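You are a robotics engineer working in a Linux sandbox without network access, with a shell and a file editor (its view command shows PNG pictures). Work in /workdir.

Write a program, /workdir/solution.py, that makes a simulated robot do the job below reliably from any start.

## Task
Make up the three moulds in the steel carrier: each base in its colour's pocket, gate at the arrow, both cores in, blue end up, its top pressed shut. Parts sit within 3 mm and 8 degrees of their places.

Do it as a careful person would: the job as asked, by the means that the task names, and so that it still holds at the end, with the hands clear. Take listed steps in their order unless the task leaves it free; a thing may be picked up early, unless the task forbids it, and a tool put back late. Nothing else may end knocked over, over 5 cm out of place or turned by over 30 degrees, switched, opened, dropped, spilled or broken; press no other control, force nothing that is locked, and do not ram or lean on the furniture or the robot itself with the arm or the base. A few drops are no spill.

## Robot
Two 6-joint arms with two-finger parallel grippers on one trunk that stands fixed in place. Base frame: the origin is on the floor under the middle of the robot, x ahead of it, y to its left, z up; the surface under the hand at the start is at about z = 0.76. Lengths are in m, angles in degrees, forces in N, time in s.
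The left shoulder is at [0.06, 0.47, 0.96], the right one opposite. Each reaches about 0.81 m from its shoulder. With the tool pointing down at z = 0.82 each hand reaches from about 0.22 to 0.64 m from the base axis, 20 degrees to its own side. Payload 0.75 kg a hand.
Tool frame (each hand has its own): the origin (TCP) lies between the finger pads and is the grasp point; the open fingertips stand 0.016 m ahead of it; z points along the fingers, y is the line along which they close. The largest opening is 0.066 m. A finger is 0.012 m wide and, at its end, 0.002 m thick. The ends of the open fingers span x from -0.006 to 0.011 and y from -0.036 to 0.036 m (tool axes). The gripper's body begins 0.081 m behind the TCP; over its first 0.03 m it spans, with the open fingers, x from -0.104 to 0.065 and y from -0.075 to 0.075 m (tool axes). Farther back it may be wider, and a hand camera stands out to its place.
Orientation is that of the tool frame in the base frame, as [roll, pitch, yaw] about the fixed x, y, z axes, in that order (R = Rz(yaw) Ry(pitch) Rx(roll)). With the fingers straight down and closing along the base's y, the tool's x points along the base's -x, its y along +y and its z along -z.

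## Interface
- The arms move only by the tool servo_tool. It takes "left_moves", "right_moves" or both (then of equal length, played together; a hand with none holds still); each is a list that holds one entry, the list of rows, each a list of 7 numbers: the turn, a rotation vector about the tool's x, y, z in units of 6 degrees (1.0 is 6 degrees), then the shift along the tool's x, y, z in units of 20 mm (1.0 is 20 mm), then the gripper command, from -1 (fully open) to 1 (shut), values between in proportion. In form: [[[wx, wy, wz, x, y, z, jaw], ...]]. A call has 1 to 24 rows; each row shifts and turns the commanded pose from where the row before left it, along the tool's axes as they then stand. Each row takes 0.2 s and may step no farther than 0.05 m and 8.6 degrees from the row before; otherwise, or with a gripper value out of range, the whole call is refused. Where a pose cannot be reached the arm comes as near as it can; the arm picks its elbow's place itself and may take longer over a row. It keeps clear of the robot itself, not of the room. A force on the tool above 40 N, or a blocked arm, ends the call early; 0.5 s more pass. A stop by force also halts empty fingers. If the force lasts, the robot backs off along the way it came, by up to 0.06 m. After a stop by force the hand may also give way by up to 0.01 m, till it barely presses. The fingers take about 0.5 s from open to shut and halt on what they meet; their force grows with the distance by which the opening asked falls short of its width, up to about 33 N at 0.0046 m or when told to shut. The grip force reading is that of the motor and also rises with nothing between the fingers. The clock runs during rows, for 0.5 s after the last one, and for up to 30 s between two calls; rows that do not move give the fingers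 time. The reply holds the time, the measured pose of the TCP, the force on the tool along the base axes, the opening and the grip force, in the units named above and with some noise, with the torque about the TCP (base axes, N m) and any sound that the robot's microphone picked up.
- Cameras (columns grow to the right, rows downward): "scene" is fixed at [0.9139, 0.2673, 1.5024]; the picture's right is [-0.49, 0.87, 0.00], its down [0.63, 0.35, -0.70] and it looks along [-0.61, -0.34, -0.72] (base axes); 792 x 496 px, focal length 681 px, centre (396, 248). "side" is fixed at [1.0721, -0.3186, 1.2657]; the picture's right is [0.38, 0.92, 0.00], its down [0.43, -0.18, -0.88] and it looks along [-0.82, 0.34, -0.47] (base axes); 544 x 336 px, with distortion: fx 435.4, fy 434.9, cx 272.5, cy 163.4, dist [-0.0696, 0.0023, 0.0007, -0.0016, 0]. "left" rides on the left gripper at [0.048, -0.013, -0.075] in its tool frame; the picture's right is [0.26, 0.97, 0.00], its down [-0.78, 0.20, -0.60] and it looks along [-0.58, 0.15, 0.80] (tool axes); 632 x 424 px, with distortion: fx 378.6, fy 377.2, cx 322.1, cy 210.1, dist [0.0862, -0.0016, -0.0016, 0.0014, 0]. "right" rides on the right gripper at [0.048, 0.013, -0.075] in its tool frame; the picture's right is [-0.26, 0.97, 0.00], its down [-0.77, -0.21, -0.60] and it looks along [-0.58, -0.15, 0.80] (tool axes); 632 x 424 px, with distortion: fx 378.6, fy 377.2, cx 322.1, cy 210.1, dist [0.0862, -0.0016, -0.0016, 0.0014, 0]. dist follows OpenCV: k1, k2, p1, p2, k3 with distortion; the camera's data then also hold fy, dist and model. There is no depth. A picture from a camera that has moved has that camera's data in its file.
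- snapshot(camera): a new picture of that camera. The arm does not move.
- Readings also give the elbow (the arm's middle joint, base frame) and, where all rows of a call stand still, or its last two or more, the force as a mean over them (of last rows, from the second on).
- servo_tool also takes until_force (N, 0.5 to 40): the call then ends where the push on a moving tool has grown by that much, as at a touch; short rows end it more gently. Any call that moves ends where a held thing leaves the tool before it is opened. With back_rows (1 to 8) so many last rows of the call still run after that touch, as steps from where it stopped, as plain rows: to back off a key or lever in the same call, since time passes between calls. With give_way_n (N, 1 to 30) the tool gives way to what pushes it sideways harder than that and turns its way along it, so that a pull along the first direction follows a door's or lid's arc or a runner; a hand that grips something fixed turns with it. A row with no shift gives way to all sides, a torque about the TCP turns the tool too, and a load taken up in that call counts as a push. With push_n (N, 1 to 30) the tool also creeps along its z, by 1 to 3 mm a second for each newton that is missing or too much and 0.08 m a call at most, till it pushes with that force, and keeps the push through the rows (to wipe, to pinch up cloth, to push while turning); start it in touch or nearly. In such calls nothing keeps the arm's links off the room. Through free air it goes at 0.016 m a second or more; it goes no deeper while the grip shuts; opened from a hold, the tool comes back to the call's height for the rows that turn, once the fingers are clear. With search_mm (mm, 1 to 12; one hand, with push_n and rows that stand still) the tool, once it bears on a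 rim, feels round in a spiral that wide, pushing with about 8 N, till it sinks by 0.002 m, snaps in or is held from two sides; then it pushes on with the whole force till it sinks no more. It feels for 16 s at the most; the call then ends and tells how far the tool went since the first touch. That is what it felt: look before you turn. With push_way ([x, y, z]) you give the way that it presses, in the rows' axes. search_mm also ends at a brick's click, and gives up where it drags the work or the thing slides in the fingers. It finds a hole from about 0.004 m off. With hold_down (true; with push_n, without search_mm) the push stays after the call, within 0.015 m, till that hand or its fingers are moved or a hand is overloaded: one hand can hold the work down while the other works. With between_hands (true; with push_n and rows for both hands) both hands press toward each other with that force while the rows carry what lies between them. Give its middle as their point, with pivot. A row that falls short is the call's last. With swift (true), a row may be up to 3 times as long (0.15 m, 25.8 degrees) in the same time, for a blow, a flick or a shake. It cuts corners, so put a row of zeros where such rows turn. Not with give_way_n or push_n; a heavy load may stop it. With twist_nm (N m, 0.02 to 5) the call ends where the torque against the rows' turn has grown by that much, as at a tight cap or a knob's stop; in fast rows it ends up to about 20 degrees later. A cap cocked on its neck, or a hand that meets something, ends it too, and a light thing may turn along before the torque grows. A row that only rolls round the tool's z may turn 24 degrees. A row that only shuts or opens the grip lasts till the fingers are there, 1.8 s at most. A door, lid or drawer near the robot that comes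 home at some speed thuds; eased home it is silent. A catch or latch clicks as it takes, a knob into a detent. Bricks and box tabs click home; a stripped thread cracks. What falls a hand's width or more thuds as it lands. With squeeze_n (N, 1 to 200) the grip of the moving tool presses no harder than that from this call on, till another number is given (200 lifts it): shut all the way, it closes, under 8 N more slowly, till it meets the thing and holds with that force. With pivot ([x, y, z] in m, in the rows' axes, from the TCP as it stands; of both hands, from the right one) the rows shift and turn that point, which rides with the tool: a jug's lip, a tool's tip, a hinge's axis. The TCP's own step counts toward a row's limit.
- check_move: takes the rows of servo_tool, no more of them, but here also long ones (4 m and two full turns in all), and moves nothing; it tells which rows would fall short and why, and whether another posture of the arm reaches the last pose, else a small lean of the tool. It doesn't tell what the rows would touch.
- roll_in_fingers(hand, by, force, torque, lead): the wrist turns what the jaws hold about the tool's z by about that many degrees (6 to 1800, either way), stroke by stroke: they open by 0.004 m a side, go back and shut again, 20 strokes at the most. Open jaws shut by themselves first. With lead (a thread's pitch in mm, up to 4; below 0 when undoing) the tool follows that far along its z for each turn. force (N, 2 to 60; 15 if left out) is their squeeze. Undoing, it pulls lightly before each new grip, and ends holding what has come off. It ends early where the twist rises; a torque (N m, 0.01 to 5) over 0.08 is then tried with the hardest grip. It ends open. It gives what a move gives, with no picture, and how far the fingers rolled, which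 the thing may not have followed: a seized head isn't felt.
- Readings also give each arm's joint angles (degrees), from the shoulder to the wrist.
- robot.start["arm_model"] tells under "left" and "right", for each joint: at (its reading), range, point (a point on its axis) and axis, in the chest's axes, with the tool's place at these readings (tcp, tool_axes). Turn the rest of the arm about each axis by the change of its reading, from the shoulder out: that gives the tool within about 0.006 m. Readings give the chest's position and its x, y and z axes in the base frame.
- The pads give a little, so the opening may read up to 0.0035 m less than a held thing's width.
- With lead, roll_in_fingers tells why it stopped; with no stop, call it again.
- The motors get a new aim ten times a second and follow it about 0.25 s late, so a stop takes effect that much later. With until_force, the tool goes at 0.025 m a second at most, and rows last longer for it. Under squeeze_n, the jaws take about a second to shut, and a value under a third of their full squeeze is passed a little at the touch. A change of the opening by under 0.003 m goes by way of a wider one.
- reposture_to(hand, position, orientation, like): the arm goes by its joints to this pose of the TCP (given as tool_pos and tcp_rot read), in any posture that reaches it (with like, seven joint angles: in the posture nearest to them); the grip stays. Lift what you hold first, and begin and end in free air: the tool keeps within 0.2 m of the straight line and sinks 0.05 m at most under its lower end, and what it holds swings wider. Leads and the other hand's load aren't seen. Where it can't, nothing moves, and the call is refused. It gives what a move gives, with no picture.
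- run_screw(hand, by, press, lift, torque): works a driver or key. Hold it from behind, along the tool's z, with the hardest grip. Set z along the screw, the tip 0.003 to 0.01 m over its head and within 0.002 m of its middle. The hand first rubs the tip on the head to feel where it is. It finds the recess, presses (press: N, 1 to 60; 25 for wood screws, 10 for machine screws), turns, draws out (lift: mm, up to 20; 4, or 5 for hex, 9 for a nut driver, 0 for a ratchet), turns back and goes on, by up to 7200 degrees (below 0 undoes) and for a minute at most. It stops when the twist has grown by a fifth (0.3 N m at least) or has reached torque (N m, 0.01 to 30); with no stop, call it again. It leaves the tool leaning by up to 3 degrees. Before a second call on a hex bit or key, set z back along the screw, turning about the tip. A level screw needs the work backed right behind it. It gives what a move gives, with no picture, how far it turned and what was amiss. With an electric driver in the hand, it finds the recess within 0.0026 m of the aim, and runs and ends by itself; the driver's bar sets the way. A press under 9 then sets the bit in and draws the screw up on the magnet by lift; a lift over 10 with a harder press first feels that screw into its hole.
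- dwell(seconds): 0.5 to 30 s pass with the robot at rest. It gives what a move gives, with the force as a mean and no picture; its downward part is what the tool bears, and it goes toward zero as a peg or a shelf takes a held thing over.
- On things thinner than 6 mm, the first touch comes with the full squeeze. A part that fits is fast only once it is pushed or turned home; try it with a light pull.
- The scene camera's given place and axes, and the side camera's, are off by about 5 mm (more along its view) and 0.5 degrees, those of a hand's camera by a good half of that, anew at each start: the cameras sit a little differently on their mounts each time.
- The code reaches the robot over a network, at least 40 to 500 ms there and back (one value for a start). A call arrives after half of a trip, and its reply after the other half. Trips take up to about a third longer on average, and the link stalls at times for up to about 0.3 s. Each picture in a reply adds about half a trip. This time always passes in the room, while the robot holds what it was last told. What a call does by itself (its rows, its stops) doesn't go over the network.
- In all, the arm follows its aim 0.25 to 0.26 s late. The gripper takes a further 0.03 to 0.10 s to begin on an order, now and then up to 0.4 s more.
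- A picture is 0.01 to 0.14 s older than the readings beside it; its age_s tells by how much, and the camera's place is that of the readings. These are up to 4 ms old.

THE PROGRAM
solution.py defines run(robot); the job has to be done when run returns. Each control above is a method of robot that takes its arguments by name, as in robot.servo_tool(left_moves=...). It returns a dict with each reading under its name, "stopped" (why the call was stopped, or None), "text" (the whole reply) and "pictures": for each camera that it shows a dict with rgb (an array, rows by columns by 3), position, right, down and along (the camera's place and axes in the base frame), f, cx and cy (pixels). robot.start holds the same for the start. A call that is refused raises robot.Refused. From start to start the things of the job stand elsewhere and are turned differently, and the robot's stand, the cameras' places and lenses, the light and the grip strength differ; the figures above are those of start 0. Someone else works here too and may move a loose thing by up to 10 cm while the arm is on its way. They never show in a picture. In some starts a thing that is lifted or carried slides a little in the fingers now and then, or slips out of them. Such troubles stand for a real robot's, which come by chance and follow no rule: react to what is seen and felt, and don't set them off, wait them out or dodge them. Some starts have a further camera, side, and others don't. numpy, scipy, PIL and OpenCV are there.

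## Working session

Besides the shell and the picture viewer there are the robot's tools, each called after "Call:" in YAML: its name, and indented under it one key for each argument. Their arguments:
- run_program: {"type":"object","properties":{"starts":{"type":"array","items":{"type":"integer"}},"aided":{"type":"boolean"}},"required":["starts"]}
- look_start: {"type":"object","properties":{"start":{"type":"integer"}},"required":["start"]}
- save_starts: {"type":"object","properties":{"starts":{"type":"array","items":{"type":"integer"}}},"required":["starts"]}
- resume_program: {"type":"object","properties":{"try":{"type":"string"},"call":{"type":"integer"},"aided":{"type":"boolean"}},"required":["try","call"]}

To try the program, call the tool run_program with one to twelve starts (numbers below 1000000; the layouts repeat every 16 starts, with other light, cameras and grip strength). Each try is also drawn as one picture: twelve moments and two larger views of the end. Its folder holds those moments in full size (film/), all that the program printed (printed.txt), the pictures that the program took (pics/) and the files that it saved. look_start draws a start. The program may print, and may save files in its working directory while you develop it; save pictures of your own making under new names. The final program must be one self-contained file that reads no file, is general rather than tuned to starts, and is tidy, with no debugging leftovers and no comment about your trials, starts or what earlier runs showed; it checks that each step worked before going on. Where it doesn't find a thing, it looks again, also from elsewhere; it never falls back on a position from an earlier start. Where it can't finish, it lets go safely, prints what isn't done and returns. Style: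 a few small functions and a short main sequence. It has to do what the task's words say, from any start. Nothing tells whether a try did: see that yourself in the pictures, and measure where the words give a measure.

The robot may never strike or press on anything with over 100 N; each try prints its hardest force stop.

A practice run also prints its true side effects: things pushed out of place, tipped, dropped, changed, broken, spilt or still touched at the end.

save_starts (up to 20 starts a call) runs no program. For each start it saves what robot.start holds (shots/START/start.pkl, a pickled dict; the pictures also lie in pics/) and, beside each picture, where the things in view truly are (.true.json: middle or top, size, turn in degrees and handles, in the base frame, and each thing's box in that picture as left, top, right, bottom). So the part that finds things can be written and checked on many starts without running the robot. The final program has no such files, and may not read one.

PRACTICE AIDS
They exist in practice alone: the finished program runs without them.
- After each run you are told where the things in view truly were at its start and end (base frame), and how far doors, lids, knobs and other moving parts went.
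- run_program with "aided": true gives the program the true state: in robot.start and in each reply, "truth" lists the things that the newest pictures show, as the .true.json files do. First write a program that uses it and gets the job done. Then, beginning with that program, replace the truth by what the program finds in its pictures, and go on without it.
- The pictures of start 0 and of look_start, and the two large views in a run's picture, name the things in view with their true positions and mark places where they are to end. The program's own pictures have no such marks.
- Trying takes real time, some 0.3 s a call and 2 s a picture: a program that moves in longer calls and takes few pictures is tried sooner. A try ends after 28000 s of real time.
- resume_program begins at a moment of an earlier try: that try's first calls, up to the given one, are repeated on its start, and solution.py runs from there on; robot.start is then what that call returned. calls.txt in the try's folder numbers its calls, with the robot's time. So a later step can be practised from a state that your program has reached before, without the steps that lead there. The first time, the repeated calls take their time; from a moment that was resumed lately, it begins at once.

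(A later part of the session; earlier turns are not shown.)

```bash
cd /workdir; cat src/5_*.py
```

```text
# ---------------------------------------------------------------- what is known of the table

# The left hand's views of the table (x, y, height, heading, lean); the right hand's mirror them.
WIDE_VIEWS = [(0.31, 0.28, 0.22, -20, 12), (0.33, 0.09, 0.23, 0, 15), (0.45, 0.11, 0.21, -10, 5),
              (0.44, 0.25, 0.21, -80, 10), (0.36, 0.14, 0.21, -170, 10)]
# Views of single things for calibration: height, heading, lean.
CLOSE_VIEWS = [(0.12, -120, 0), (0.11, -50, 0), (0.13, -5, -20), (0.14, 70, -10), (0.12, 20, 15)]
CELL, GRID_START, GRID_SHAPE = 2 * MM, np.array([0.05, -0.6]), (375, 600)
GRID = np.moveaxis(np.indices(GRID_SHAPE), 0, -1) * CELL + GRID_START
KNOWN, SNUG, LOOSE = spread(0.4, 3, 3, 1.5), spread(0.3, 0.7, 0.7, 0.4), spread(5, 6, 3, 3)
FLAT, ASKEW = spread(0.5, 20, 10, 1.5), spread(12, 20, 10, 5)
FLOORS = TABLE + np.array([0, 10, 20, 32, 48]) * MM       # what a dropped thing may come to rest on


def sighting(arm, shot, thing):
    """What one picture tells about an arm's errors: joints, thing, its pose from the camera, weight."""
    axes = np.kron(np.eye(2), thing.T[:3, :3])
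    doubt = inv(axes.T @ thing.weight @ axes + np.eye(6)) + np.diag(spread(0.4, 0.15, 0.3, 0.4) ** 2)
    return arm, arm.q, (thing.kind, thing.colour), shot.view @ thing.T, np.linalg.cholesky(inv(doubt)).T


def calibrate(arms, sightings):
    """Finds the arms' errors with which all sighted things lie still and flat on the table."""
    owners, q, names, seen, weights = zip(*sightings)
    q, seen, weights, count = np.array(q), np.array(seen), np.array(weights), len(arms) * len(ERROR_SIZES)
    which = np.unique([" ".join(name) for name in names], return_inverse=True)[1]

    def poses(scaled):
        cameras = [arm.camera(q, errors * ERROR_SIZES) for arm, errors in zip(arms, scaled.reshape(len(arms), -1))]
        return np.array([cameras[arms.index(arm)][k] for k, arm in enumerate(owners)]) @ seen

    def misses(guess):
        x, y, yaw = guess[count:].reshape(-1, 3)[which].T
        steps = log(inv(poses(guess[:count])) @ shift(x, y, TABLE) @ turn("z", yaw))
        return np.r_[(weights @ steps[..., None]).ravel(), guess[:count]]

    scaled = np.concatenate([arm.errors / ERROR_SIZES for arm in arms])
    now = poses(scaled)
    places = np.c_[now[:, :2, 3], now[:, :2, 0]]
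    places = [np.median(places[which == k], 0) for k in range(which.max() + 1)]
    guess = np.r_[scaled, np.ravel([(x, y, np.arctan2(sin, cos)) for x, y, cos, sin in places])]
    for loss in "soft_l1", "cauchy":
        guess = least_squares(misses, guess, loss=loss, f_scale=2.5, x_scale="jac", max_nfev=25).x
    for arm, errors in zip(arms, guess[:count].reshape(len(arms), -1)):
        arm.errors = errors * ERROR_SIZES
    return misses(guess)


def survey(arms):
    """Shows both hands the table, finds their fingers and errors, and returns the pictures."""
    sightings, pictures = [], []

    def view(arm, T):
        arm.go(T, 30 * MM)
        pictures.append((arm, arm.picture()))
        shot = arm.shot(pictures[-1][1], arm.opening)
        fingers = fit_fingers(shot, arm.opening)
        if fingers[1] > arm.mount_score:
            arm.mount, arm.mount_score = inv(shot.view @ fingers[0]), fingers[1]
        things = discover(shot, [], POCKETS, spread(4, 20, 20, 20), stances=[True])
        sightings.extend(sighting(arm, shot, thing) for thing in things)
        return {(thing.kind, thing.colour): thing.middle for thing in things}

    for arm in arms:
        arm.swing(arm.rest)
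    for arm in arms:
        places = {}
        for x, y, height, heading, lean in WIDE_VIEWS:
            places |= view(arm, arm.viewpoint(x, y * arm.sign, height, heading * arm.sign, lean))
        for index, (height, heading, lean) in enumerate(CLOSE_VIEWS):
            views = [arm.viewpoint(x, y, height, heading * arm.sign, lean) for x, y, _ in places.values()]
            views = sorted((T for T in views if arm.room(T) > 0), key=lambda T: norm(T[:3, 3] - arm.shoulder))
            if views:
                view(arm, views[-1 if index < 4 else len(views) // 2])
        arm.park()
    if sightings:
        calibrate(arms, sightings)
    return pictures


def cells(points):
    """The row and column in the table's grid below each point."""
    index = np.clip(np.rint((points[..., :2] - GRID_START) / CELL), 0, np.array(GRID_SHAPE) - 1).astype(int)
    return index[..., 0], index[..., 1]


def grid_outline(points):
    return cv2.convexHull(np.int32(cells(points)[::-1]).T.copy())


def seat_of(kind, holder, colour):
    """Where a thing belongs in the carrier or in a base."""
    return holder.T @ (shift(POCKETS[colour], -4 * MM, 6 * MM) if kind == "base" else SEAT_ON_BASE[kind])


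def twins(kind, T):
    """The poses in which a thing looks the same."""
    return [T, T @ turn("z", np.pi)] if kind in CORES else [T]


class Bench:
    """The things on the table as last seen, and where the table is bare."""

    def __init__(self, arms):
        self.arms, self.things = arms, []
        self.bare = np.zeros(GRID_SHAPE, bool)
        self.table = np.zeros(GRID_SHAPE, np.uint8)     # where things have stood, and all between
        self.hints = []                                 # paint and place of what may be a lost thing
        self.visited, self.failed = [], []              # places searched, tool poses that did not work

    def find(self, kind, colour=None, holder=None):
        return [thing for thing in self.things
                if thing.kind == kind and colour in (None, thing.colour) and holder in (None, thing.holder)]

    def others(self, *things):
        return [thing for thing in self.things if thing not in things]

    def group(self, thing):
        """A thing with all that is seated in it."""
        return [thing] + [part for rider in self.things if rider.holder is thing for part in self.group(rider)]

    def put(self, thing, T):
        move = T @ inv(thing.T)
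        for part in self.group(thing):
            part.T = move @ part.T

    def forget(self, thing):
        self.things = self.others(*self.group(thing))
        self.hints.append((thing.colour, *thing.middle[:2]))

    def missing(self):
        """The paints of the things that are not on the map."""
        paints = [colour for colour in POCKETS if not (self.find("carrier") and self.find("base", colour) and self.find("top", colour))]
        return paints + ["blue"] * any(len(self.find(kind)) < 3 for kind in CORES)

    def look(self, arm):
        shot = arm.shot(arm.picture(), arm.opening)
        if arm.held:
            self.follow_held(arm, shot)
        self.update(shot, arm.held)
        return shot

    def follow_held(self, arm, shot):
        """Measures how the held thing sits in the fingers."""
        thing, pads, scene = arm.held, shot.tool @ PAD, self.others(*self.group(arm.held))
        self.put(thing, shot.tool @ arm.in_hand)
        seen = fit(shot, [thing], scene, np.array([1.5 * DEG] * 3 + [1.5 * MM] * 3), pads, (12, 6, 3, 3))
        if seen.score < 0.7:
            slid = [fit(shot, [replace(thing, T=pads @ turn("y", pitch * DEG) @ inv(pads) @ shift(z=-drop * MM) @ thing.T)], scene,
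                        np.array([2 * DEG, 8 * DEG, 2 * DEG, 4 * MM, 1.5 * MM, 4 * MM]), pads, (24, 12, 6, 3, 3))
                    for pitch, drop in product((-15, 0, 15), (0, 5))]
            seen = max([seen, *slid], key=lambda option: option.score - 0.15 * (option is not seen))
        self.put(thing, seen.T)
        thing.score, arm.in_hand = seen.score, inv(shot.tool) @ seen.T

    def update(self, shot, held=None):
        """Corrects the map by a picture: follows the known things, drops those gone, adds new ones."""
        for kind in SIZE:
            for thing in self.find(kind):
                if thing is not held and thing in self.things:
                    self.follow(shot, thing)
        for kind, colour, holder in self.free_seats():
            if len(self.find(kind, colour)) < (3 if kind in CORES else 1):
                self.add(self.seated(shot, kind, colour, holder, 0.75))
        for new in discover(shot, self.things, self.missing(), FLAT):
            self.add(new)
        self.note_hints(shot)
        self.mark_bare(shot)

    def add(self, new):
        """Puts a thing on the map. If there is only one like it, it has left its old place."""
        same = self.find(new.kind, new.colour) if new and new.kind not in CORES else []
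        if new and not any(old.holder or len(self.group(old)) > 1 or old is arm.held for old in same for arm in self.arms):
            self.things = self.others(*same) + [new]

    def follow(self, shot, thing):
        """Moves a thing to where the picture shows it, or forgets it if it is plainly gone."""
        group = self.group(thing)
        scene = self.others(*group)
        points, _, _, visible = outlines(shot, group, scene)
        single = len(group) == 1 and thing.kind != "carrier"
        if len(points) < 25 or visible < (0.3 if single else 0.1) or not near(shot, points.mean(0)):
            return
        seen = fit(shot, group, scene, SNUG, reaches=(6, 3)) if thing.holder else fit(shot, group, scene, KNOWN)
        thing.score = seen.score
        if seen.score > 0.55:
            self.put(thing, seen.T)
        elif single and seen.score < 0.35 and visible > (0.4 if thing.holder else 0.6):
            self.forget(thing)

    def free_seats(self):
        """The seats that are ready for a thing, as its kind and colour and the holder."""
        seats = [("base", colour, carrier) for carrier in self.find("carrier") for colour in POCKETS
                 if not self.find("base", colour, carrier)]
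        for base in (base for base in self.find("base") if base.holder and not self.find("top", holder=base)):
            seats += [(kind, "blue", base) for kind in CORES if not self.find(kind, holder=base)] or [("top", base.colour, base)]
        return seats

    def seated(self, shot, kind, colour, holder, least):
        """The thing in this seat if the picture shows it there, with a score above least."""
        thing = Thing(kind, colour, seat_of(kind, holder, colour), holder=holder)
        seen = fit(shot, [thing], self.things, SNUG, reaches=(5, 3, 3))
        shown = outlines(shot, [seen], self.things)[3] > 0.3 and near(shot, seen.middle) and marks(shot, seen) > 0.3
        if shown and seen.score > least and np.all(np.less(apart(seen.T, thing.T), (2.8 * MM, 5 * DEG))):
            return seen

    def note_hints(self, shot):
        """Notes the patches of paint that no known thing explains."""
        taken = silhouettes(shot, self.things, 6) | shot.blind
        for paint in *POCKETS, "blue":
            for blob in blobs(shot, paint, taken):
                x, y, _, area = footprint(shot, blob, TABLE + 20 * MM)
                if (60 < area < 1200 if paint == "blue" else 600 < area < 8000) and norm(shot.eye - [x, y, TABLE]) < 0.5:
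                    self.hints.append((paint, x, y))

    def identify(self, shot, thing):
        """Decides anew from a close picture what a loose thing is and how it lies; None if it is gone."""
        scene = self.others(thing)
        seen = [new for new in discover(shot, scene, [thing.colour], FLAT)
                if norm(new.middle - thing.middle) < 15 * MM]
        if seen:
            seen[0].T = min(twins(seen[0].kind, seen[0].T), key=lambda T: apart(T, thing.T)[1])
            self.things = scene + seen[:1]
            return seen[0]
        return thing if thing in self.things and thing.score > 0.55 else None

    def mark_bare(self, shot):
        """Notes where the picture shows plain, bright table and where it shows something else."""
        light = cv2.GaussianBlur(shot.layers[LIGHT], (0, 0), 1.2)
        contrast = cv2.morphologyEx(light, cv2.MORPH_GRADIENT, np.ones((5, 5))) / (light + 0.1)
        plain = (contrast < 0.12) & (light > 0.35) & (np.hypot(*shot.layers[DARK + 1:LIGHT]) < 0.12 * light)
        points = np.c_[GRID.reshape(-1, 2), np.full(self.bare.size, TABLE)]
        close = np.flatnonzero(norm(points - shot.eye, axis=1) < min(0.38, 1.6 * (shot.eye[2] - TABLE)))
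        pixels = shot.project(points[close])
        covered = shot.blind | shot.cover([thing.corners() for thing in self.things], 8)
        shown = ~shot.within(covered, pixels) & (apply(shot.view, points[close])[:, 2] > 0.02)
        self.bare.flat[close[shown]] = shot.within(plain, pixels[shown])
        if self.things:
            cv2.fillConvexPoly(self.table, grid_outline(np.concatenate([thing.corners() for thing in self.things])), 1)

    def heights(self, without, margin):
        """A map of how high the things stand above the table, each widened by the margin."""
        heights = np.zeros(GRID_SHAPE, np.float32)
        for thing in sorted(self.others(without), key=lambda thing: thing.corners()[:, 2].max()):
            cv2.fillConvexPoly(heights, grid_outline(thing.corners()), float(thing.corners()[:, 2].max() - TABLE))
        return cv2.dilate(heights, cv2.getStructuringElement(cv2.MORPH_ELLIPSE, (2 * round(margin / CELL) + 1,) * 2))

    def travel_height(self):
        """The height at which the fingers, or what they hold, clear all that stands on the table."""
        held = [arm.held for arm in self.arms]
        return max([TABLE + 32 * MM] + [thing.corners()[:, 2].max() for thing in self.others(*held)]) + 22 * MM
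```

```bash
cd /workdir; cat src/7_*.py; cat dev/hook.py; cat dev/ed.py
```

```text
# ---------------------------------------------------------------- the job

ENTRY = {"base": 8 * MM, "top": 14 * MM, "broad": 18 * MM, "narrow": 18 * MM}    # depth of each seat
PRESS_FORCE = 24
SEARCH_PLACES = [(x, y) for x in (0.3, 0.43, 0.56) for y in np.arange(-0.36, 0.37, 0.12)] + [(0.3, 0.48), (0.3, -0.48)]
CHANCE = np.random.default_rng(0)


def travel(bench, arm, T):
    """Brings the tool above the pose T, passing over everything with what it holds."""
    for other in bench.arms:
        if other is not arm:
            other.park()
    hanging = replace(arm.held, T=arm.in_hand).corners() if arm.held else apply(PAD, [[0, 0, 15 * MM]])
    z = bench.travel_height() - min((hanging @ tool[2, :3]).min() for tool in (arm.tool, T))
    return (arm.rise(z) and (arm.aim_known or arm.swing(shift(z=15 * MM) @ arm.tool))
            and arm.go(shift(z=max(z - T[2, 3], 0)) @ T, 30 * MM))


def look_at(bench, x, y, height):
    """Shows a place on the table to the hand that reaches it best, each time from another side."""
    views = [(arm, arm.viewpoint(x, y, height, heading, lean), abs(lean) + 20 * CHANCE.random())
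             for arm, heading, lean in product(bench.arms, range(-180, 180, 30), range(-30, 31, 15))]
    views = [view for view in views if view[0].room(view[1]) > 0]
    if views:
        arm, T, _ = min(views, key=lambda view: view[2] + 100 * norm(view[1][:3, 3] - view[0].shoulder))
        arm.jaw = WIDE_OPEN
        travel(bench, arm, T)
        return bench.look(arm)


def search(bench, looks):
    """Looks for the things that are not on the map: at each hint of them, and all over the table."""
    def been_there(x, y):
        return sum(np.hypot(x - a, y - b) < 25 * MM for a, b in bench.visited)

    for _ in range(looks):
        paints = bench.missing()
        if not paints:
            return
        places = [(been_there(x, y), x, y, 0.13) for paint, x, y in bench.hints if paint in paints]
        places += [(been_there(x, y) + 1.5, x, y, 0.21) for x, y in SEARCH_PLACES]
        _, x, y, height = min(places, key=lambda place: place[0] + np.hypot(place[1] - 0.42, place[2]))
        bench.visited.append((x, y))
        shot = look_at(bench, x, y, height)
        if shot and been_there(x, y) > 1:
            for new in discover(shot, bench.things, bench.missing(), ASKEW, floors=FLOORS):
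                bench.add(new)


def pick(bench, move):
    """Looks closely at the thing and, if it is as planned, grips it. Tells whether it is held."""
    arm, planned = move.arm, levelled(move.thing)
    arm.jaw = WIDE_OPEN
    travel(bench, arm, shift(z=55 * MM) @ planned @ move.grip @ shift(move.thing.size[1] / 2))
    thing = bench.identify(bench.look(arm), move.thing)
    if thing is None or thing.kind != move.thing.kind or np.any(np.greater(apart(thing.T, planned), (10 * MM, 12 * DEG))):
        return False
    arm.jaw = min(move.width + PLAY, WIDE_OPEN)
    depth = thing.corners()[:, 2].max() - (levelled(thing) @ move.grip @ PAD)[2, 3] + 6 * MM
    arm.go(shift(z=depth + 6 * MM) @ levelled(thing) @ move.grip)
    bench.look(arm)
    target = levelled(thing) @ move.grip
    if thing in bench.things and thing.score > 0.55:
        arm.settle(shift(z=depth + 3 * MM) @ target, 2 * MM)
        if arm.lower(target) < 3 * MM:
            arm.settle(target, 1.2 * MM, 4)
            arm.open_to(0)
            if -5 * MM < arm.opening - move.width < 2 * MM:
                arm.held, arm.in_hand, thing.seen_from = thing, inv(arm.tool) @ levelled(thing), Thing.seen_from
                return True
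            arm.open_to(move.width + PLAY)
    bench.failed.append(target)
    arm.rise(arm.tool[2, 3] + 30 * MM)
    return False


class Carry:
    """A held thing on its way to its goal, which moves with the holder's place on the map."""

    def __init__(self, bench, move):
        self.bench, self.arm, self.thing, self.width = bench, move.arm, move.arm.held, move.width
        self.head_for(move.goal, move.holder)

    def head_for(self, goal, holder=None):
        self.holder, self.relative = holder, inv(holder.T) @ goal if holder else goal

    @property
    def goal(self):
        return self.holder.T @ self.relative if self.holder else self.relative

    @property
    def miss(self):
        """The turn and shift, in the base's axes, by which the thing is off its goal."""
        now, goal = self.arm.tool @ self.arm.in_hand, self.goal
        return np.r_[log(now @ inv(goal))[:3], (now - goal)[:3, 3]]

    @property
    def held(self):
        return self.arm.opening > self.width - 6 * MM

    def target(self, above):
        return shift(z=above) @ self.goal @ inv(self.arm.in_hand)

    def look(self):
        """Renews all poses by a picture; tells whether the thing is still held and can reach its goal."""
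        if self.held:
            self.bench.look(self.arm)
        return self.held and self.arm.room(self.target(0)) > -3 * DEG and self.holder in (None, *self.bench.things)

    def line_up(self, above):
        """Brings the thing over its goal until a picture shows it there."""
        for _ in range(4):
            self.arm.go(self.target(above))
            self.arm.settle(self.target(above), 0.6 * MM, 4)
            if not self.look():
                return False
            if norm(self.miss[3:5]) < 0.8 * MM and norm(self.miss[:3]) < 1.2 * DEG:
                break
        return True

    def insert(self):
        """Tries until the thing has sunk to the bottom of its seat; tells whether it has."""
        entry = ENTRY[self.thing.kind]
        for _ in range(8):
            if not self.line_up(entry + 3 * MM):
                break
            for _ in range(3):
                self.arm.lower(self.target(-3 * MM))
                if self.held and self.look() and self.miss[5] < 2 * MM:
                    return True
                if self.miss[5] > entry - 2 * MM:
                    break
        self.bench.failed.append(self.target(0))
        return False

    def set_down(self):
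        """Stands the thing on its goal if that is still clear, else on another bare spot."""
        def clear(T):
            below = cells(replace(self.thing, T=T).corners())
            return self.arm.room(T @ inv(self.arm.in_hand)) > -DEG and not heights[below].any() and self.bench.bare[below].all()

        heights = self.bench.heights(self.thing, 2 * MM)
        if self.holder or not clear(self.goal):
            face = max(FACES, key=lambda face: face[2, :3] @ self.goal[2, :3])
            spots = (resting(self.thing.kind, x, y, yaw * DEG, face) for (x, y, _), yaw
                     in product(bare_spots(self.bench, self.thing, heights), range(0, 360, 30)))
            self.head_for(next(filter(clear, spots), self.goal))
            travel(self.bench, self.arm, self.target(30 * MM))
        if self.held:
            self.bench.look(self.arm)
            self.arm.go(self.target(5 * MM))
            self.arm.lower(self.target(-3 * MM))

    def release(self):
        arm = self.arm
        self.bench.put(self.thing, arm.tool @ arm.in_hand)
        arm.held = None
        arm.open_to(self.width + PLAY)
        arm.go(shift(z=30 * MM) @ arm.tool, 10 * MM)
        arm.jaw = WIDE_OPEN
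        arm.go(shift(z=15 * MM) @ arm.tool @ shift(self.thing.size[1] / 2))


def place(bench, move):
    """Carries the held thing to its goal, lets it go there and checks how it sits."""
    carry = Carry(bench, move)
    arm, thing = carry.arm, carry.thing
    arm.go(shift(z=30 * MM) @ arm.tool, 10 * MM)
    arrived = carry.look() and travel(bench, arm, carry.target(30 * MM)) and carry.look()
    home = arrived and move.holder and carry.insert()
    if not home and carry.held:
        carry.set_down()
    dropped = not carry.held
    carry.release()
    if dropped or home:
        bench.forget(thing)
    shot = bench.look(arm)
    if home and not bench.find(thing.kind, thing.colour, move.holder):
        bench.add(bench.seated(shot, thing.kind, thing.colour, move.holder, 0.55))


def press(bench, top):
    """Presses a top home with the shut fingertips, and checks that it has come down on its base."""
    touches = [(abs(pitch) + 30 * np.exp(-room / (6 * DEG)), arm, T)
               for arm, heading, pitch in product(bench.arms, range(0, 360, 30), range(-30, 31, 5))
               for T in [shift(0, -5 * MM, top.size[2]) @ turn("z", heading * DEG) @ DOWN @ turn("y", pitch * DEG) @ inv(TIP)]
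               if (room := arm.room(levelled(top) @ T)) > 0]
    _, arm, touch = min(touches, key=lambda option: option[0])
    arm.jaw = 0
    travel(bench, arm, shift(z=30 * MM) @ levelled(top) @ touch)
    bench.look(arm)
    if top in bench.things:
        home = seat_of("top", top.holder, top.colour) @ touch
        arm.settle(shift(z=5 * MM) @ home, 2 * MM)
        for beyond in range(6, 27, 4):
            if not arm.go(shift(z=-beyond * MM) @ home, 4 * MM, free=False) or arm.force[2] > PRESS_FORCE:
                top.shut = arm.tool[2, 3] - home[2, 3] < 2 * MM
                break
        arm.go(shift(z=30 * MM) @ home, 10 * MM)
    arm.open_to(WIDE_OPEN)


def next_move(bench):
    """The cheapest move of those that are next in turn: bases, then cores, then tops."""
    for kinds in ["base"], CORES, ["top"]:
        moves = []
        for thing in bench.things:
            holders = [holder for kind, colour, holder in bench.free_seats() if (kind, colour) == (thing.kind, thing.colour)]
            if thing.kind in kinds and holders and not thing.holder:
                moves += filter(None, [plan(bench, thing, holders)])
        if moves:
            return min(moves, key=lambda move: move.cost)


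def unfinished(bench):
    """What is still to be done, in words."""
    left = []
    for colour in POCKETS:
        base = next((base for base in bench.find("base", colour) if base.holder), None)
        left += [f"{colour} base not in its pocket"] * (base is None)
        left += [f"no {kind} core in the {colour} base" for kind in CORES if not (base and bench.find(kind, holder=base))]
        left += [f"{colour} top not pressed shut"] * (not any(top.shut for top in bench.find("top", colour)))
    return left


def work(bench):
    """Does one step of the job; tells whether there was one that could be done."""
    search(bench, 8)
    tops = [top for top in bench.find("top") if top.holder and not top.shut]
    if tops:
        press(bench, tops[0])
        return True
    move = next_move(bench)
    if move and pick(bench, move):
        place(bench, move)
    return move is not None


def run(robot):
    arms = [Arm(robot, "left"), Arm(robot, "right")]
    bench = Bench(arms)
    for arm, picture in survey(arms):
        bench.update(arm.shot(picture, WIDE_OPEN))
    idle = 0
    for _ in range(ROUNDS):
        idle = 0 if work(bench) else idle + 1
        if idle > 3 or not unfinished(bench):
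            break
    for arm in arms:
        arm.park()
    print("Not done: " + "; ".join(unfinished(bench)) if unfinished(bench) else "All three moulds are made up.")


ROUNDS = 45
"""development wrapper: logs what the program does"""
import sys;sys.path.insert(0,'/workdir/dev')
import dbg,pickle,numpy as np,time,cv2,os,traceback
np.set_printoptions(precision=1,suppress=True,linewidth=220,sign=' ')
def install(S,robot):
    f=open('log.txt','w',buffering=1); os.makedirs('o',exist_ok=True); st=dict(n=0,clock=0,truth=None,calls=0)
    def P(*a): print('%4d'%st['clock'],*a,file=f)
    def d(t): 
        return '%s/%s %s y%.0f t%.0f s%.2f%s'%(t.kind,t.colour[:2],(t.middle-[0,0,S.TABLE])*1000,np.degrees(np.arctan2(t.T[1,0],t.T[0,0])),np.degrees(np.arccos(np.clip(t.T[2,2],-1,1))),t.score,' in '+t.holder.colour if t.holder else ' sunk'*bool(t.seen_from>S.TABLE))
    def rel(A,B): return S.log(S.inv(A)@B)*([57.3]*3+[1000]*3)
    def wrap(o,name,after=None,before=None):
        g=getattr(o,name)
        def h(*a,**k):
            b=before(*a,**k) if before else None
            r=g(*a,**k)
            if after: after(r,b,*a,**k)
            return r
        setattr(o,name,h)
    def take(r,b,a,reply):
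        st['clock']=reply['clock']
        if reply.get('stopped'): P('   STOP',reply['stopped'])
        for l in reply.get('text','').split('\n'):
            if any(w in l.lower() for w in('sound','click','thud','short','slid','slip')): P('   TEXT',l[:200])
    wrap(S.Arm,'take',take)
    def go(r,b,a,T,*x,**k):
        t=a.tool; P('    go',a.side[0],'z%.1f'%((T[2,3]-S.TABLE)*1000),'err',(t-T)[:3,3]*1000,'%.1f'%np.degrees(S.apart(t,T)[1]),'F',np.array(a.reply[a.side+'_wrist_force']),'w%.1f'%(a.opening*1000),'' if k.get('free',True) else 'contact')
    wrap(S.Arm,'go',go)
    wrap(S.Arm,'open_to',lambda r,b,a,w:P('    jaw %.1f -> %.1f F%.0f'%(w*1000,a.opening*1000,a.reply[a.side+'_finger_force'])))
    def upd0(B,shot,held=None): return {t:t.T.copy() for t in B.things}
    def upd(r,old,B,shot,held=None):
        st['n']+=1; cv2.imwrite('o/%03d.jpg'%st['n'],dbg.overlay(S,shot,B.things,1.25)[...,::-1])
        P('  look',st['n'],' '.join('%s%s %.2f%s'%(t.kind[:2],t.colour[:2],t.score,(t.T-old[t])[:3,3]*1000) for t in B.things if t in old and not np.allclose(t.T,old[t]) and (t.kind=='carrier' or np.linalg.norm(shot.tool[:2,3]-t.middle[:2])<0.05)))
        for t in B.things:
            if t not in old: P('    NEW',d(t))
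        for t in old:
            if t not in B.things: P('    LOST',d(t))
        if os.path.exists('/workdir/dev/KEEP') and held is None: pickle.dump((shot.picture,S.inv(shot.view),shot.tool),open('o/shot%03d.pkl'%st['n'],'wb'))
        st['B']=B
    wrap(S.Bench,'update',upd,upd0)
    wrap(S.Bench,'follow_held',lambda r,b,B,a,shot:P('    held %.2f'%a.held.score,(a.in_hand-b)[:3,3]*1000,rel(b,a.in_hand)[:3]),lambda B,a,shot:a.in_hand.copy())
    wrap(S.Carry,'look',lambda r,b,c:P('    miss',c.miss*([57.3]*3+[1000]*3),tr(c.thing,c.holder)))
    wrap(S,'look_at',None,lambda B,x,y,h:P('SEARCH',B.missing(),'%.3f %.3f %.2f'%(x,y,h)))
    def snap(r,b,*a,**k):
        if r.get('truth'): st['truth']=r['truth']
    wrap(robot,'snapshot',snap)
    def tr(t,h):
        T=st['truth']
        if not T: return ''
        T=T['things'] if isinstance(T,dict) else T
        def f(t):
            c=[u for u in T if (t.kind in u['name'].split()) and (t.kind in S.CORES+('carrier',) or t.colour in u['name'])]
            return min(c,key=lambda u:np.linalg.norm(np.array(u['centre'])-t.middle)) if c else None
        a=f(t); b=f(h) if h else None
        if a is None: return ''
        o='TRUE tilt %s yaw %s z %.0f'%(a['tilt'],a['yaw'],(a['centre'][2]-.76)*1000)
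        if b: o+=' rel %s est %s z %.1f'%((np.array(a['centre'])-b['centre'])[:2]*1000,(t.middle-h.middle)[:2]*1000,(t.middle[2]-.76)*1000)
        return o
    wrap(S.Bench,'identify',lambda r,b,B,shot,t:P('    identify',d(r) if r else None,'same' if r is t else ''))
    def cal(r,b,arms,si):
        n=len(si); r=r[:6*n].reshape(n,6); P('calib',[sum(s[0] is a for s in si) for a in arms],'med',np.median(abs(r),0),'out',int((abs(r).max(1)>5).sum()))
        for a in arms: P('  ',a.side,'%.2f'%a.mount_score,a.errors*np.r_[[57.3]*12,[1000]*6])
    wrap(S,'calibrate',cal)
    wrap(S,'survey',lambda r,b,arms:pickle.dump(dict(start=robot.start,pics=[(a.side,p) for a,p in r]),open('survey.pkl','wb')))
    def nm(m,b,B):
        try: pickle.dump(dict(things=[{**t.__dict__,'holder':B.things.index(t.holder) if t.holder else None} for t in B.things],bare=B.bare,table=B.table,arms=[(a.errors,a.mount) for a in B.arms]),open('o/state%03d.pkl'%st['n'],'wb'))
        except Exception as e: P('nostate',e)
        if m is None: P('NO MOVE'); return
        t=m.thing.T@m.grip; g=m.goal@m.grip
        P('MOVE',m.arm.side,d(m.thing),'->',m.holder.colour if m.holder else 'spot',m.goal[:2,3]*1000,'cost %.2f'%m.cost,'tilt %.0f %.0f'%tuple(np.degrees(np.arccos(np.clip([-t[2,2],-g[2,2]],-1,1)))),'w%.0f'%(m.width*1000),'q',np.degrees(m.arm.joints(g)).round(),'cpu %.1f'%(time.process_time()-b))
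    wrap(S,'next_move',nm,lambda B:time.process_time())
    wrap(S,'pick',lambda r,b,B,m:P('  picked' if r else '  NOT PICKED'))
    wrap(S,'press',lambda r,b,B,t:P('  PRESS',t.colour,t.shut,'' if t in B.things else 'gone'))
    wrap(S.Carry,'set_down',None,lambda c:P('  NOTE set_down instead') if c.holder else None)
    def pl(r,t,B,m):
        if m.holder: t=(B.find(t.kind,t.colour,m.holder) or [t])[0]
        P('  PLACED' if t.holder is m.holder and t in B.things else '  NOT PLACED',d(t),rel(S.seat_of(t.kind,m.holder,t.colour),t.T) if m.holder else rel(m.goal,t.T),tr(t,m.holder))
    wrap(S,'place',pl,lambda B,m:m.arm.held)
    S.P=P; S.d=d; S.rel=rel; S.wrap=wrap; S.st=st
    return st
def run(robot,setup=None):
    S=dbg.load(); st=install(S,robot)
    if setup: setup(S)
    try: S.run(robot)
    except Exception: S.P(traceback.format_exc()); print(traceback.format_exc()[-600:])
    for t in st['B'].things: S.P('END',S.d(t))
    print('seated',sum(t.holder is not None for t in st['B'].things),'cpu %.0f'%time.process_time())

def restore(S,robot,run,state=None):
    """arms and bench as they were in an earlier try"""
    import glob
    run=glob.glob('/workdir/runs/'+run+'*')[0]; now=robot.start
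    f=sorted(glob.glob(run+'/o/state*.pkl'))[-1] if state is None else run+'/o/state%03d.pkl'%state
    D=pickle.load(open(f,'rb'))
    class R: start=pickle.load(open(run+'/survey.pkl','rb'))['start']
    arms=[S.Arm(R,h) for h in('left','right')]
    for a,(e,m) in zip(arms,D['arms']):
        a.robot=robot; a.errors,a.mount=e,m
        if now is not None and a.side+'_tool_pos' in now: a.take(now); a.aim=a.q+a.lead(a.q,0)
    B=S.Bench(arms); B.things=[S.Thing(**t) for t in D['things']]; B.bare=D['bare']
    if 'table' in D: B.table=D['table']
    for t in B.things: t.holder=None if t.holder is None else B.things[t.holder]
    return B
def sub(p,*pairs):
    import glob
    p=glob.glob('/workdir/src/%s*'%p)[0] if len(p)==1 else p
    s=open(p).read()
    for a,b in pairs:
        assert s.count(a)==1,(p,a,s.count(a)); s=s.replace(a,b)
    open(p,'w').write(s)
def swap(p,first,nxt,new):
    """replace from the line starting with first up to the one starting with nxt"""
    import glob
    p=glob.glob('/workdir/src/%s*'%p)[0] if len(p)==1 else p
    s=open(p).read(); i=s.index(first); j=s.index(nxt,i+1) if nxt else len(s)
    open(p,'w').write(s[:i]+new+s[j:])
```

```bash
cd /workdir; ls runs | tail -20; cat dev/sum.py; cat dev/dbg.py; python3 dev/sum.py 011_start18 | grep -v SEARCH | cut -c1-220 | head -90
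```

```text
005_start9
006_start0
006_start11
006_start3
006_start9
007_start3
008_start0
008_start4
009_start0
009_start4
009_start9
010_start9
011_start17
011_start18
011_start19
011_start21
011_start22
011_start23
011_start24
011_start27
import sys,glob,re
for f in sorted(glob.glob('/workdir/runs/'+sys.argv[1]+'*/log.txt')):
    print('==',f.split('/')[-2]); L=open(f).read().split('\n'); cur=None
    for l in L:
        if ' MOVE ' in l and 'NO MOVE' not in l:
            m=re.match(r'\s*(\d+) MOVE (\w+) (\S+) .* t(\d+) .*-> (\w+) .*cost (\S+) tilt (\d+) (\d+)',l); g=m.groups()
            cur='%4s %s %s%s>%s c%s t%s/%s'%(g[0],g[1][0],g[2][:2]+g[2][-3:],'(tilt %s)'%g[3] if int(g[3])>3 else '',g[4][:2],g[5],g[6],g[7]); n=0; up=0; prev=False
        elif cur and ' go ' in l:
            n+=1; c='contact' in l
            up+=c and not prev; prev=c
        if cur and ('NOT P' in l or 'PLACED' in l):
            print(cur,'gos',n,'pushes',up-1,l[5:130].strip() if 'NOT' in l else ''); cur=None
        elif any(w in l for w in('SEARCH','LOST','STOP','TEXT','Error','NO MOVE','PRESS','NOTE')): print('  ',l[:150])
import numpy as np,cv2,sys,glob,types
def load(parts='1_ 2_ 3_ 4_ 5_ 6_ 7_'.split()):
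    m=types.ModuleType('sol'); sys.modules['sol']=m
    for f in sorted(glob.glob('/workdir/src/*.py')):
        if f.split('/')[-1][:2] in parts: exec(compile(open(f).read(),f,'exec'),m.__dict__)
    return m
def overlay(S,shot,things,k=1.5,blind=True):
    im=cv2.resize(shot.picture['rgb'],None,fx=k,fy=k,interpolation=cv2.INTER_CUBIC)
    if blind: cv2.drawContours(im,[np.int32(c*k) for c in cv2.findContours(np.uint8(~shot.blind),cv2.RETR_LIST,cv2.CHAIN_APPROX_SIMPLE)[0]],-1,(90,90,0),1)
    for t in things:
        X,_,_,vis=S.outlines(shot,[t],[u for u in things if u is not t])
        if not len(X): continue
        px=(shot.project(X)+.5)*k-.5
        for p in px: cv2.circle(im,tuple(np.int32(p*16)),12,(0,255,0),-1,cv2.LINE_AA,4)
        cv2.putText(im,'%s %.2f'%(t.kind[:2],t.score),tuple(np.int32(px.mean(0))),0,.45,(255,255,0),1,cv2.LINE_AA)
    return im
def truth_things(S,tr):
    out=[]
    for t in tr:
        n=t['name'].split(); kind={'carrier':'carrier','base':'base','top':'top'}.get(n[-1]) or (n[0] if n[-1]=='core' else None)
        if kind: out.append((kind,n[0],np.array(t['centre']),t.get('yaw'),t.get('tilt')))
    return out
def compare(S,t,TT):
    c=[u for u in TT]; u=min(c,key=lambda u:np.linalg.norm(u[2]-t.middle)+0.03*((u[0] in S.CORES)!=(t.kind in S.CORES)))
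    yaw=np.degrees(np.arctan2(t.T[1,0],t.T[0,0])); per=180 if t.kind in S.CORES else 360; dy=(yaw-(u[3] or 0)+per/2)%per-per/2
    tilt=np.degrees(np.arccos(np.clip(t.T[2,2],-1,1)))
    return u,(t.middle-u[2])*1000,dy,tilt
== 011_start18
  92 l ba/br>st c1.76 t1/0 gos 26 pushes 1 
 153 l ba/pu>st c1.77 t0/0 gos 16 pushes 1 
 193 l ba/pi>st c1.80 t1/1 gos 19 pushes 1 
    294   NOTE set_down instead
 238 r br/bl>pi c1.33 t10/9 gos 34 pushes 2 NOT PLACED broad/bl [ 254.2   30.4   15. ] y-1 t0 s0.85 [  1.2   1.4 -83.2 -15.4 143.2 -11.6] TRUE tilt 0 yaw 179.0 z 16 re
 309 l br/bl>pu c1.01 t0/3 gos 26 pushes 1 
    398     LOST base/pi [ 403.7   26.6   19.2] y82 t1 s0.14 in steel
 360 l na/bl>br c1.44 t5/4 gos 15 pushes 1 
 419 l ba/pi>st c1.53 t2/2 gos 2 pushes -1 NOT PICKED
 434 l ba/pi>st c1.53 t2/1 gos 19 pushes 1 
 469 r br/bl>pi c1.68 t5/4 gos 36 pushes 2 
 543 r br/bl>sp c2.06 t0/0 gos 13 pushes 1 
 587 l br/bl>br c1.01 t0/2 gos 34 pushes 1 
 659 r na/bl>sp c2.37 t0/0 gos 15 pushes 1 
 716 l na/bl>pu c1.01 t0/2 gos 30 pushes 1 
 787 r na/bl>sp c2.22 t0/0 gos 16 pushes 1 
 830 l na/bl>pi c1.05 t0/2 gos 35 pushes 1 
    944     LOST narrow/bl [ 428.6   97.8   32.1] y83 t1 s0.00 in brown
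    944     LOST broad/bl [ 407.9  101.2   32.2] y84 t1 s0.00 in brown
 902 l to/br>br c1.33 t0/1 gos 18 pushes 1 
   1009   PRESS brown True 
1066 l to/pu>pu c1.92 t15/17 gos 27 pushes 1 
   1211   PRESS purple True 
   1271    STOP stopped in row 8 (left hand): the force on the tool passed its limit at 40 N (the readings are from after the stop); the commanded pose i
   1325     LOST narrow/bl [ 419.4   23.5   30.2] y83 t3 s0.00 in pink
1271 r to/pi>pi c1.96 t20/18 gos 26 pushes 2 
   1434   PRESS pink True 
   1494 NO MOVE
   1558 NO MOVE
   1586    STOP stopped in row 13 (left hand): the force on the tool passed its limit at 40 N (the readings are from after the stop); the commanded pose 
   1619 NO MOVE
   1676 NO MOVE
```

View /workdir/start0/pics/000_scene.png

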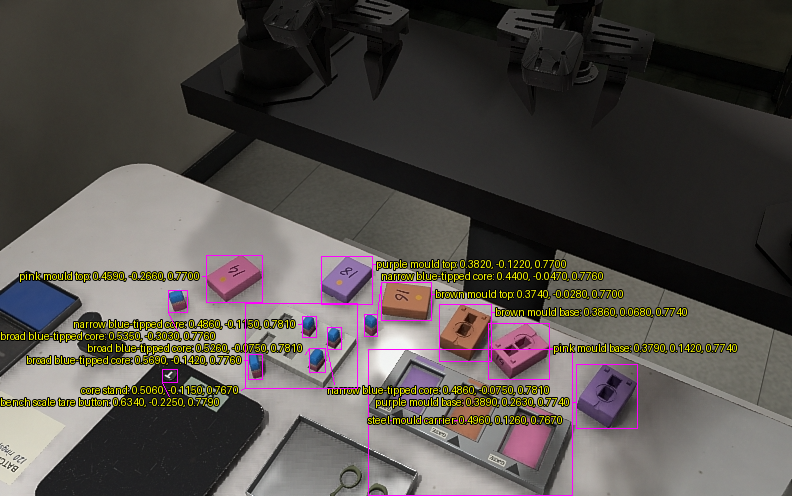

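```bash
cd /workdir; awk '$1>=255 && $1<=470' runs/011_start18/log.txt | cut -c1-200 | grep -v ' go ' | head -90
```

```text
 255   look 46 brbl 0.89[ 0.   0.5 -0.4]
 255     identify broad/bl [448.2 -75.   20.3] y85 t0 s0.88 sunk 
 257   look 47 brbl 0.88[ 0.3 -0.3  1. ]
 264     jaw 0.0 -> 16.9 F34
 264   picked
 265     held 0.94 [-0.3  0.8  0.1] [ 0.9  0.2  0.3]
 265   look 48 
 265     miss [   0.3    1.1    2.6   51.2 -103.5   20.3] TRUE tilt 0 yaw -95.0 z 51 rel [  47. -103.] est [  45.5 -102.7] z 51.1
 269     held 1.00 [-0.2 -0.2  0.3] [-0.  -0.1  0.4]
 269   look 49 cast 0.63[-0.1 -2.2 -0.2] bapi 0.65[-0.8 -1.7  0.5]
 269     miss [  0.    1.5   0.9   1.4   0.2  41.9] TRUE tilt 1 yaw -98.0 z 73 rel [-5. -1.] est [-4.5  1.1] z 73.0
 275     held 1.00 [ 0.4 -0.  -0.7] [ 0.   0.4  0.2]
 275   look 50 cast 0.67[ 0.5  1.  -0.9] bapi 0.69[ 0.4  0.8 -1. ]
 275     miss [-0.7  0.7 -0.3  0.3 -1.8 21.4] TRUE tilt 3 yaw -99.0 z 51 rel [-6. -2.] est [-5.9 -0.8] z 51.4
 277     held 0.99 [ 0.1  0.1 -0. ] [ 0.   0.   0.1]
 277   look 51 cast 0.65[ 0.3 -0.  -0.2] bapi 0.62[ 0.1 -0.2  0.2]
 277     miss [-0.1 -0.   0.5 -0.  -0.  19.9] TRUE tilt 3 yaw -98.0 z 50 rel [-6.  0.] est [-6.5  0.9] z 50.1
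 283     held 0.92 [-9.8  0.7  4.4] [ -0.  -15.4   0. ]
 283   look 52 cast 0.65[-0.1 -0.2  0.2] bapi 0.76[-0.1 -0.2  0.4]
 283     miss [14.6 -3.2  0.6  1.7 11.1 -2.4] TRUE tilt 4 yaw -99.0 z 30 rel [-7.  1.] est [-5.4  7.8] z 27.7
 286     held 0.97 [-0.7 -0.2  0.7] [ 0.  -0.5 -0. ]
 286   look 53 
 286     miss [ 1.8 -1.   0.4 -0.9 -1.7  1.9] TRUE tilt 9 yaw -98.0 z 37 rel [-7. -1.] est [-7.5 -1.4] z 32.6
 287     held 0.97 [-1.8 -0.   1.9] [ 0.2 -1.5 -0.3]
 287   look 54 
 287     miss [ 2.8 -1.  -0.1 -0.8 -2.   0.5] TRUE tilt 11 yaw -98.0 z 37 rel [-7. -2.] est [-7.4 -2.1] z 31.2
 294     held 0.96 [-0.6 -0.3  0.5] [-0.1 -0.5  0. ]
 294   look 55 cast 0.60[ 0.4  0.6 -0.4] bapi 0.76[ 0.8  0.6 -0.4]
 294     miss [  1.1  -0.7  -0.1  -6.6 -11.1  20.8] TRUE tilt 12 yaw -97.0 z 58 rel [-9. -5.] est [-13.  -10.7] z 51.2
 294   NOTE set_down instead
 300     held 0.94 [ 0.5 -0.6 -8.2] [-0.4 -8.6  0.6]
 300   look 56 
 305     jaw 28.0 -> 28.5 F0
 309   look 57 brbl 0.85[ 0.   0.4 -1.1]
 309   NOT PLACED broad/bl [ 254.2   30.4   15. ] y-1 t0 s0.85 [  1.2   1.4 -83.2 -15.4 143.2 -11.6] TRUE tilt 0 yaw 179.0 z 16 rel [-146.   11.] est [-149.5    4. ] z 15.0
 309 MOVE left broad/bl [ 254.2   30.4   15. ] y-1 t0 s0.85 -> purple [ 416.2  173.3] cost 1.01 tilt 0 3 w12 q [-40. -46.  81.   2.  54. -34.] cpu 0.4
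 319   look 58 brbl 0.81[-0.2  0.3 -0.2]
 319     identify broad/bl [ 253.9   31.    16. ] y-1 t0 s1.00 sunk 
 321   look 59 brbl 1.00[-0.   0.2 -0.3]
 327     jaw 0.0 -> 10.9 F33
 327   picked
 329     held 0.90 [-0.6  0.4  0.6] [-0.2  0.8 -0.4]
 329   look 60 
 329     miss [   2.1    2.6  -83.9 -162.4 -141.4   14.6] TRUE tilt 1 yaw 179.0 z 45 rel [-167. -142.] est [-167.8 -140.9] z 43.8
 335     held 0.95 [ 0.5 -0.2 -0.9] [ 0.4  0.1 -0.2]
 335   look 61 cast 0.62[ 0.7  1.2 -1.1] bapu 0.72[-0.   0.9  1.1]
 335     miss [-1.   0.2 -0.5 -1.  -1.5 43.8] TRUE tilt 2 yaw -97.0 z 73 rel [-7. -1.] est [-7.3 -0.6] z 74.1
 339     held 0.94 [-0.   0.1 -0.1] [-0.2  0.1  0. ]
 339   look 62 cast 0.74[-0.1  0.1  0.2] bapu 0.75[-0.8  0.   1.2]
 339     miss [-0.3 -0.8 -1.   1.3  0.  19.5] TRUE tilt 2 yaw -97.0 z 50 rel [-5.  0.] est [-5.2  0.7] z 51.1
 345     held 0.94 [ 0.  -0.  -0.1] [-0. -0.  0.]
 345   look 63 cast 0.76[-0.1  0.2 -0.1] bapu 0.70[-0.5  0.1  0.6]
 345     miss [-0.2 -0.4 -0.5 -0.5  0.1 20.2] TRUE tilt 2 yaw -96.0 z 51 rel [-7.  0.] est [-6.8  0.6] z 52.4
 349     held 0.91 [ 0.2  0.3  0.1] [ 0.5 -0.6  0.3]
 349   look 64 cast 0.79[ 0.3 -0.3 -0. ] bapu 0.72[-0.  -0.4  0.4]
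 349     miss [ 0.2 -0.3  0.3  1.8 -0.2 14. ] TRUE tilt 1 yaw -95.0 z 45 rel [-5.  0.] est [-4.4  0.2] z 46.6
 354     held 0.00 [ 0.  0.  0.] [ 0.  0. -0.]
 354   look 65 cast 0.72[-0.2  0.1 -0.3] bapu 0.72[ 0.   0.1 -0.6]
 354     miss [ 0.4 -0.1  0.3  0.4  0.3 -0.9] TRUE tilt 1 yaw -95.0 z 30 rel [-6.  1.] est [-5.7  0.7] z 31.1
 357     jaw 21.5 -> 21.5 F0
 360   look 66 cast 0.73[-0.4 -0.1  0.4] bapu 0.75[-0.1 -0.1 -0.2]
 360     NEW broad/bl [ 415.4  173.9   31.7] y84 t1 s0.88 in purple
 360   PLACED broad/bl [ 415.4  173.9   31.7] y84 t1 s0.88 in purple [ 0.  -0.1  0.3  0.3 -0.6 -0.2] TRUE tilt 0 yaw -95.0 z 30 rel [-6.  1.] est [-5.5  0.9] z 31.7
 360 MOVE left narrow/bl [352.3 -57.1  16.5] y49 t0 s0.80 -> brown [ 428.1   98.7] cost 1.44 tilt 5 4 w12 q [-44. -33.  55.  -3.  71. -35.] cpu 0.2
 373   look 67 nabl 0.80[-0.4  1.1 -1.2]
 373     identify narrow/bl [352.1 -56.2  16.4] y48 t0 s0.94 sunk 
 375   look 68 nabl 1.00[-0.5 -0.  -1.2]
 381     jaw 0.0 -> 10.7 F33
 381   picked
 382     held 0.91 [ 0.4  0.6 -1. ] [-0.1  0.6 -0.3]
 382   look 69 
 382     miss [  -0.9    3.   144.3  -74.6 -156.8   18.4] TRUE tilt 1 yaw 48.0 z 49 rel [ -59. -158.] est [ -59.7 -158.4] z 48.8
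 396     held 0.91 [-0.  -0.2  0. ] [-0.1 -0.1 -0.1]
 396   look 70 cast 0.60[-0.  -1.1  0.3] babr 0.87[-0.3 -0.9  1. ]
 396     miss [ 0.1  0.6 -0.  -0.  -1.2 53.7] TRUE tilt 1 yaw -97.0 z 84 rel [15. -3.] est [14.8 -2.8] z 85.2
 398     held 0.93 [-0.   0.1  0.1] [-0. -0. -0.]
 398   look 71 babr 0.75[ 0.3  0.3 -0. ]
 398     LOST base/pi [ 403.7   26.6   19.2] y82 t1 s0.14 in steel
 398     miss [-0.2  0.4 -0.4  0.1 -0.8 20.5] TRUE tilt 1 yaw -97.0 z 51 rel [15. -2.] est [14.9 -2.3] z 52.0
 404     held 0.00 [ 0.  0.  0.] [ 0. -0. -0.]
 404   look 72 cast 0.64[ 0.2 -0.1 -0.2] babr 0.75[ 0.2  0.  -0.1]
 404     miss [-0.2 -0.3  0.   0.1 -0.3 -0.7] TRUE tilt 1 yaw -97.0 z 30 rel [15. -2.] est [14.8 -1.8] z 30.4
 408     jaw 21.5 -> 21.5 F0
 411   look 73 cast 0.60[-0.5  0.4  0.4] babr 0.67[-0.5  0.3  0.3]
 411     NEW narrow/bl [ 427.9   97.8   31.4] y83 t1 s0.98 in brown
 411   PLACED narrow/bl [ 427.9   97.8   31.4] y83 t1 s0.98 in brown [ 0.  -0.1  0.  -0.5 -0.6 -0.2] TRUE tilt 0 yaw -97.0 z 30 rel [16. -2.] est [15.2 -2.3] z 31.4
 411 SEARCH ['pink'] 0.420 0.009 0.13
 419   look 74 cast 0.57[ 0.2 -0.6 -0.2]
 419     NEW base/pi [ 398.7   19.3   28.6] y83 t2 s0.87
 419 MOVE left base/pi [ 398.7   19.3   28.6] y83 t2 s0.87 -> steel [ 403.4   26.5] cost 1.53 tilt 2 2 w46 q [-53. -27.  48.   2.  68. 134.] cpu 0.0
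```

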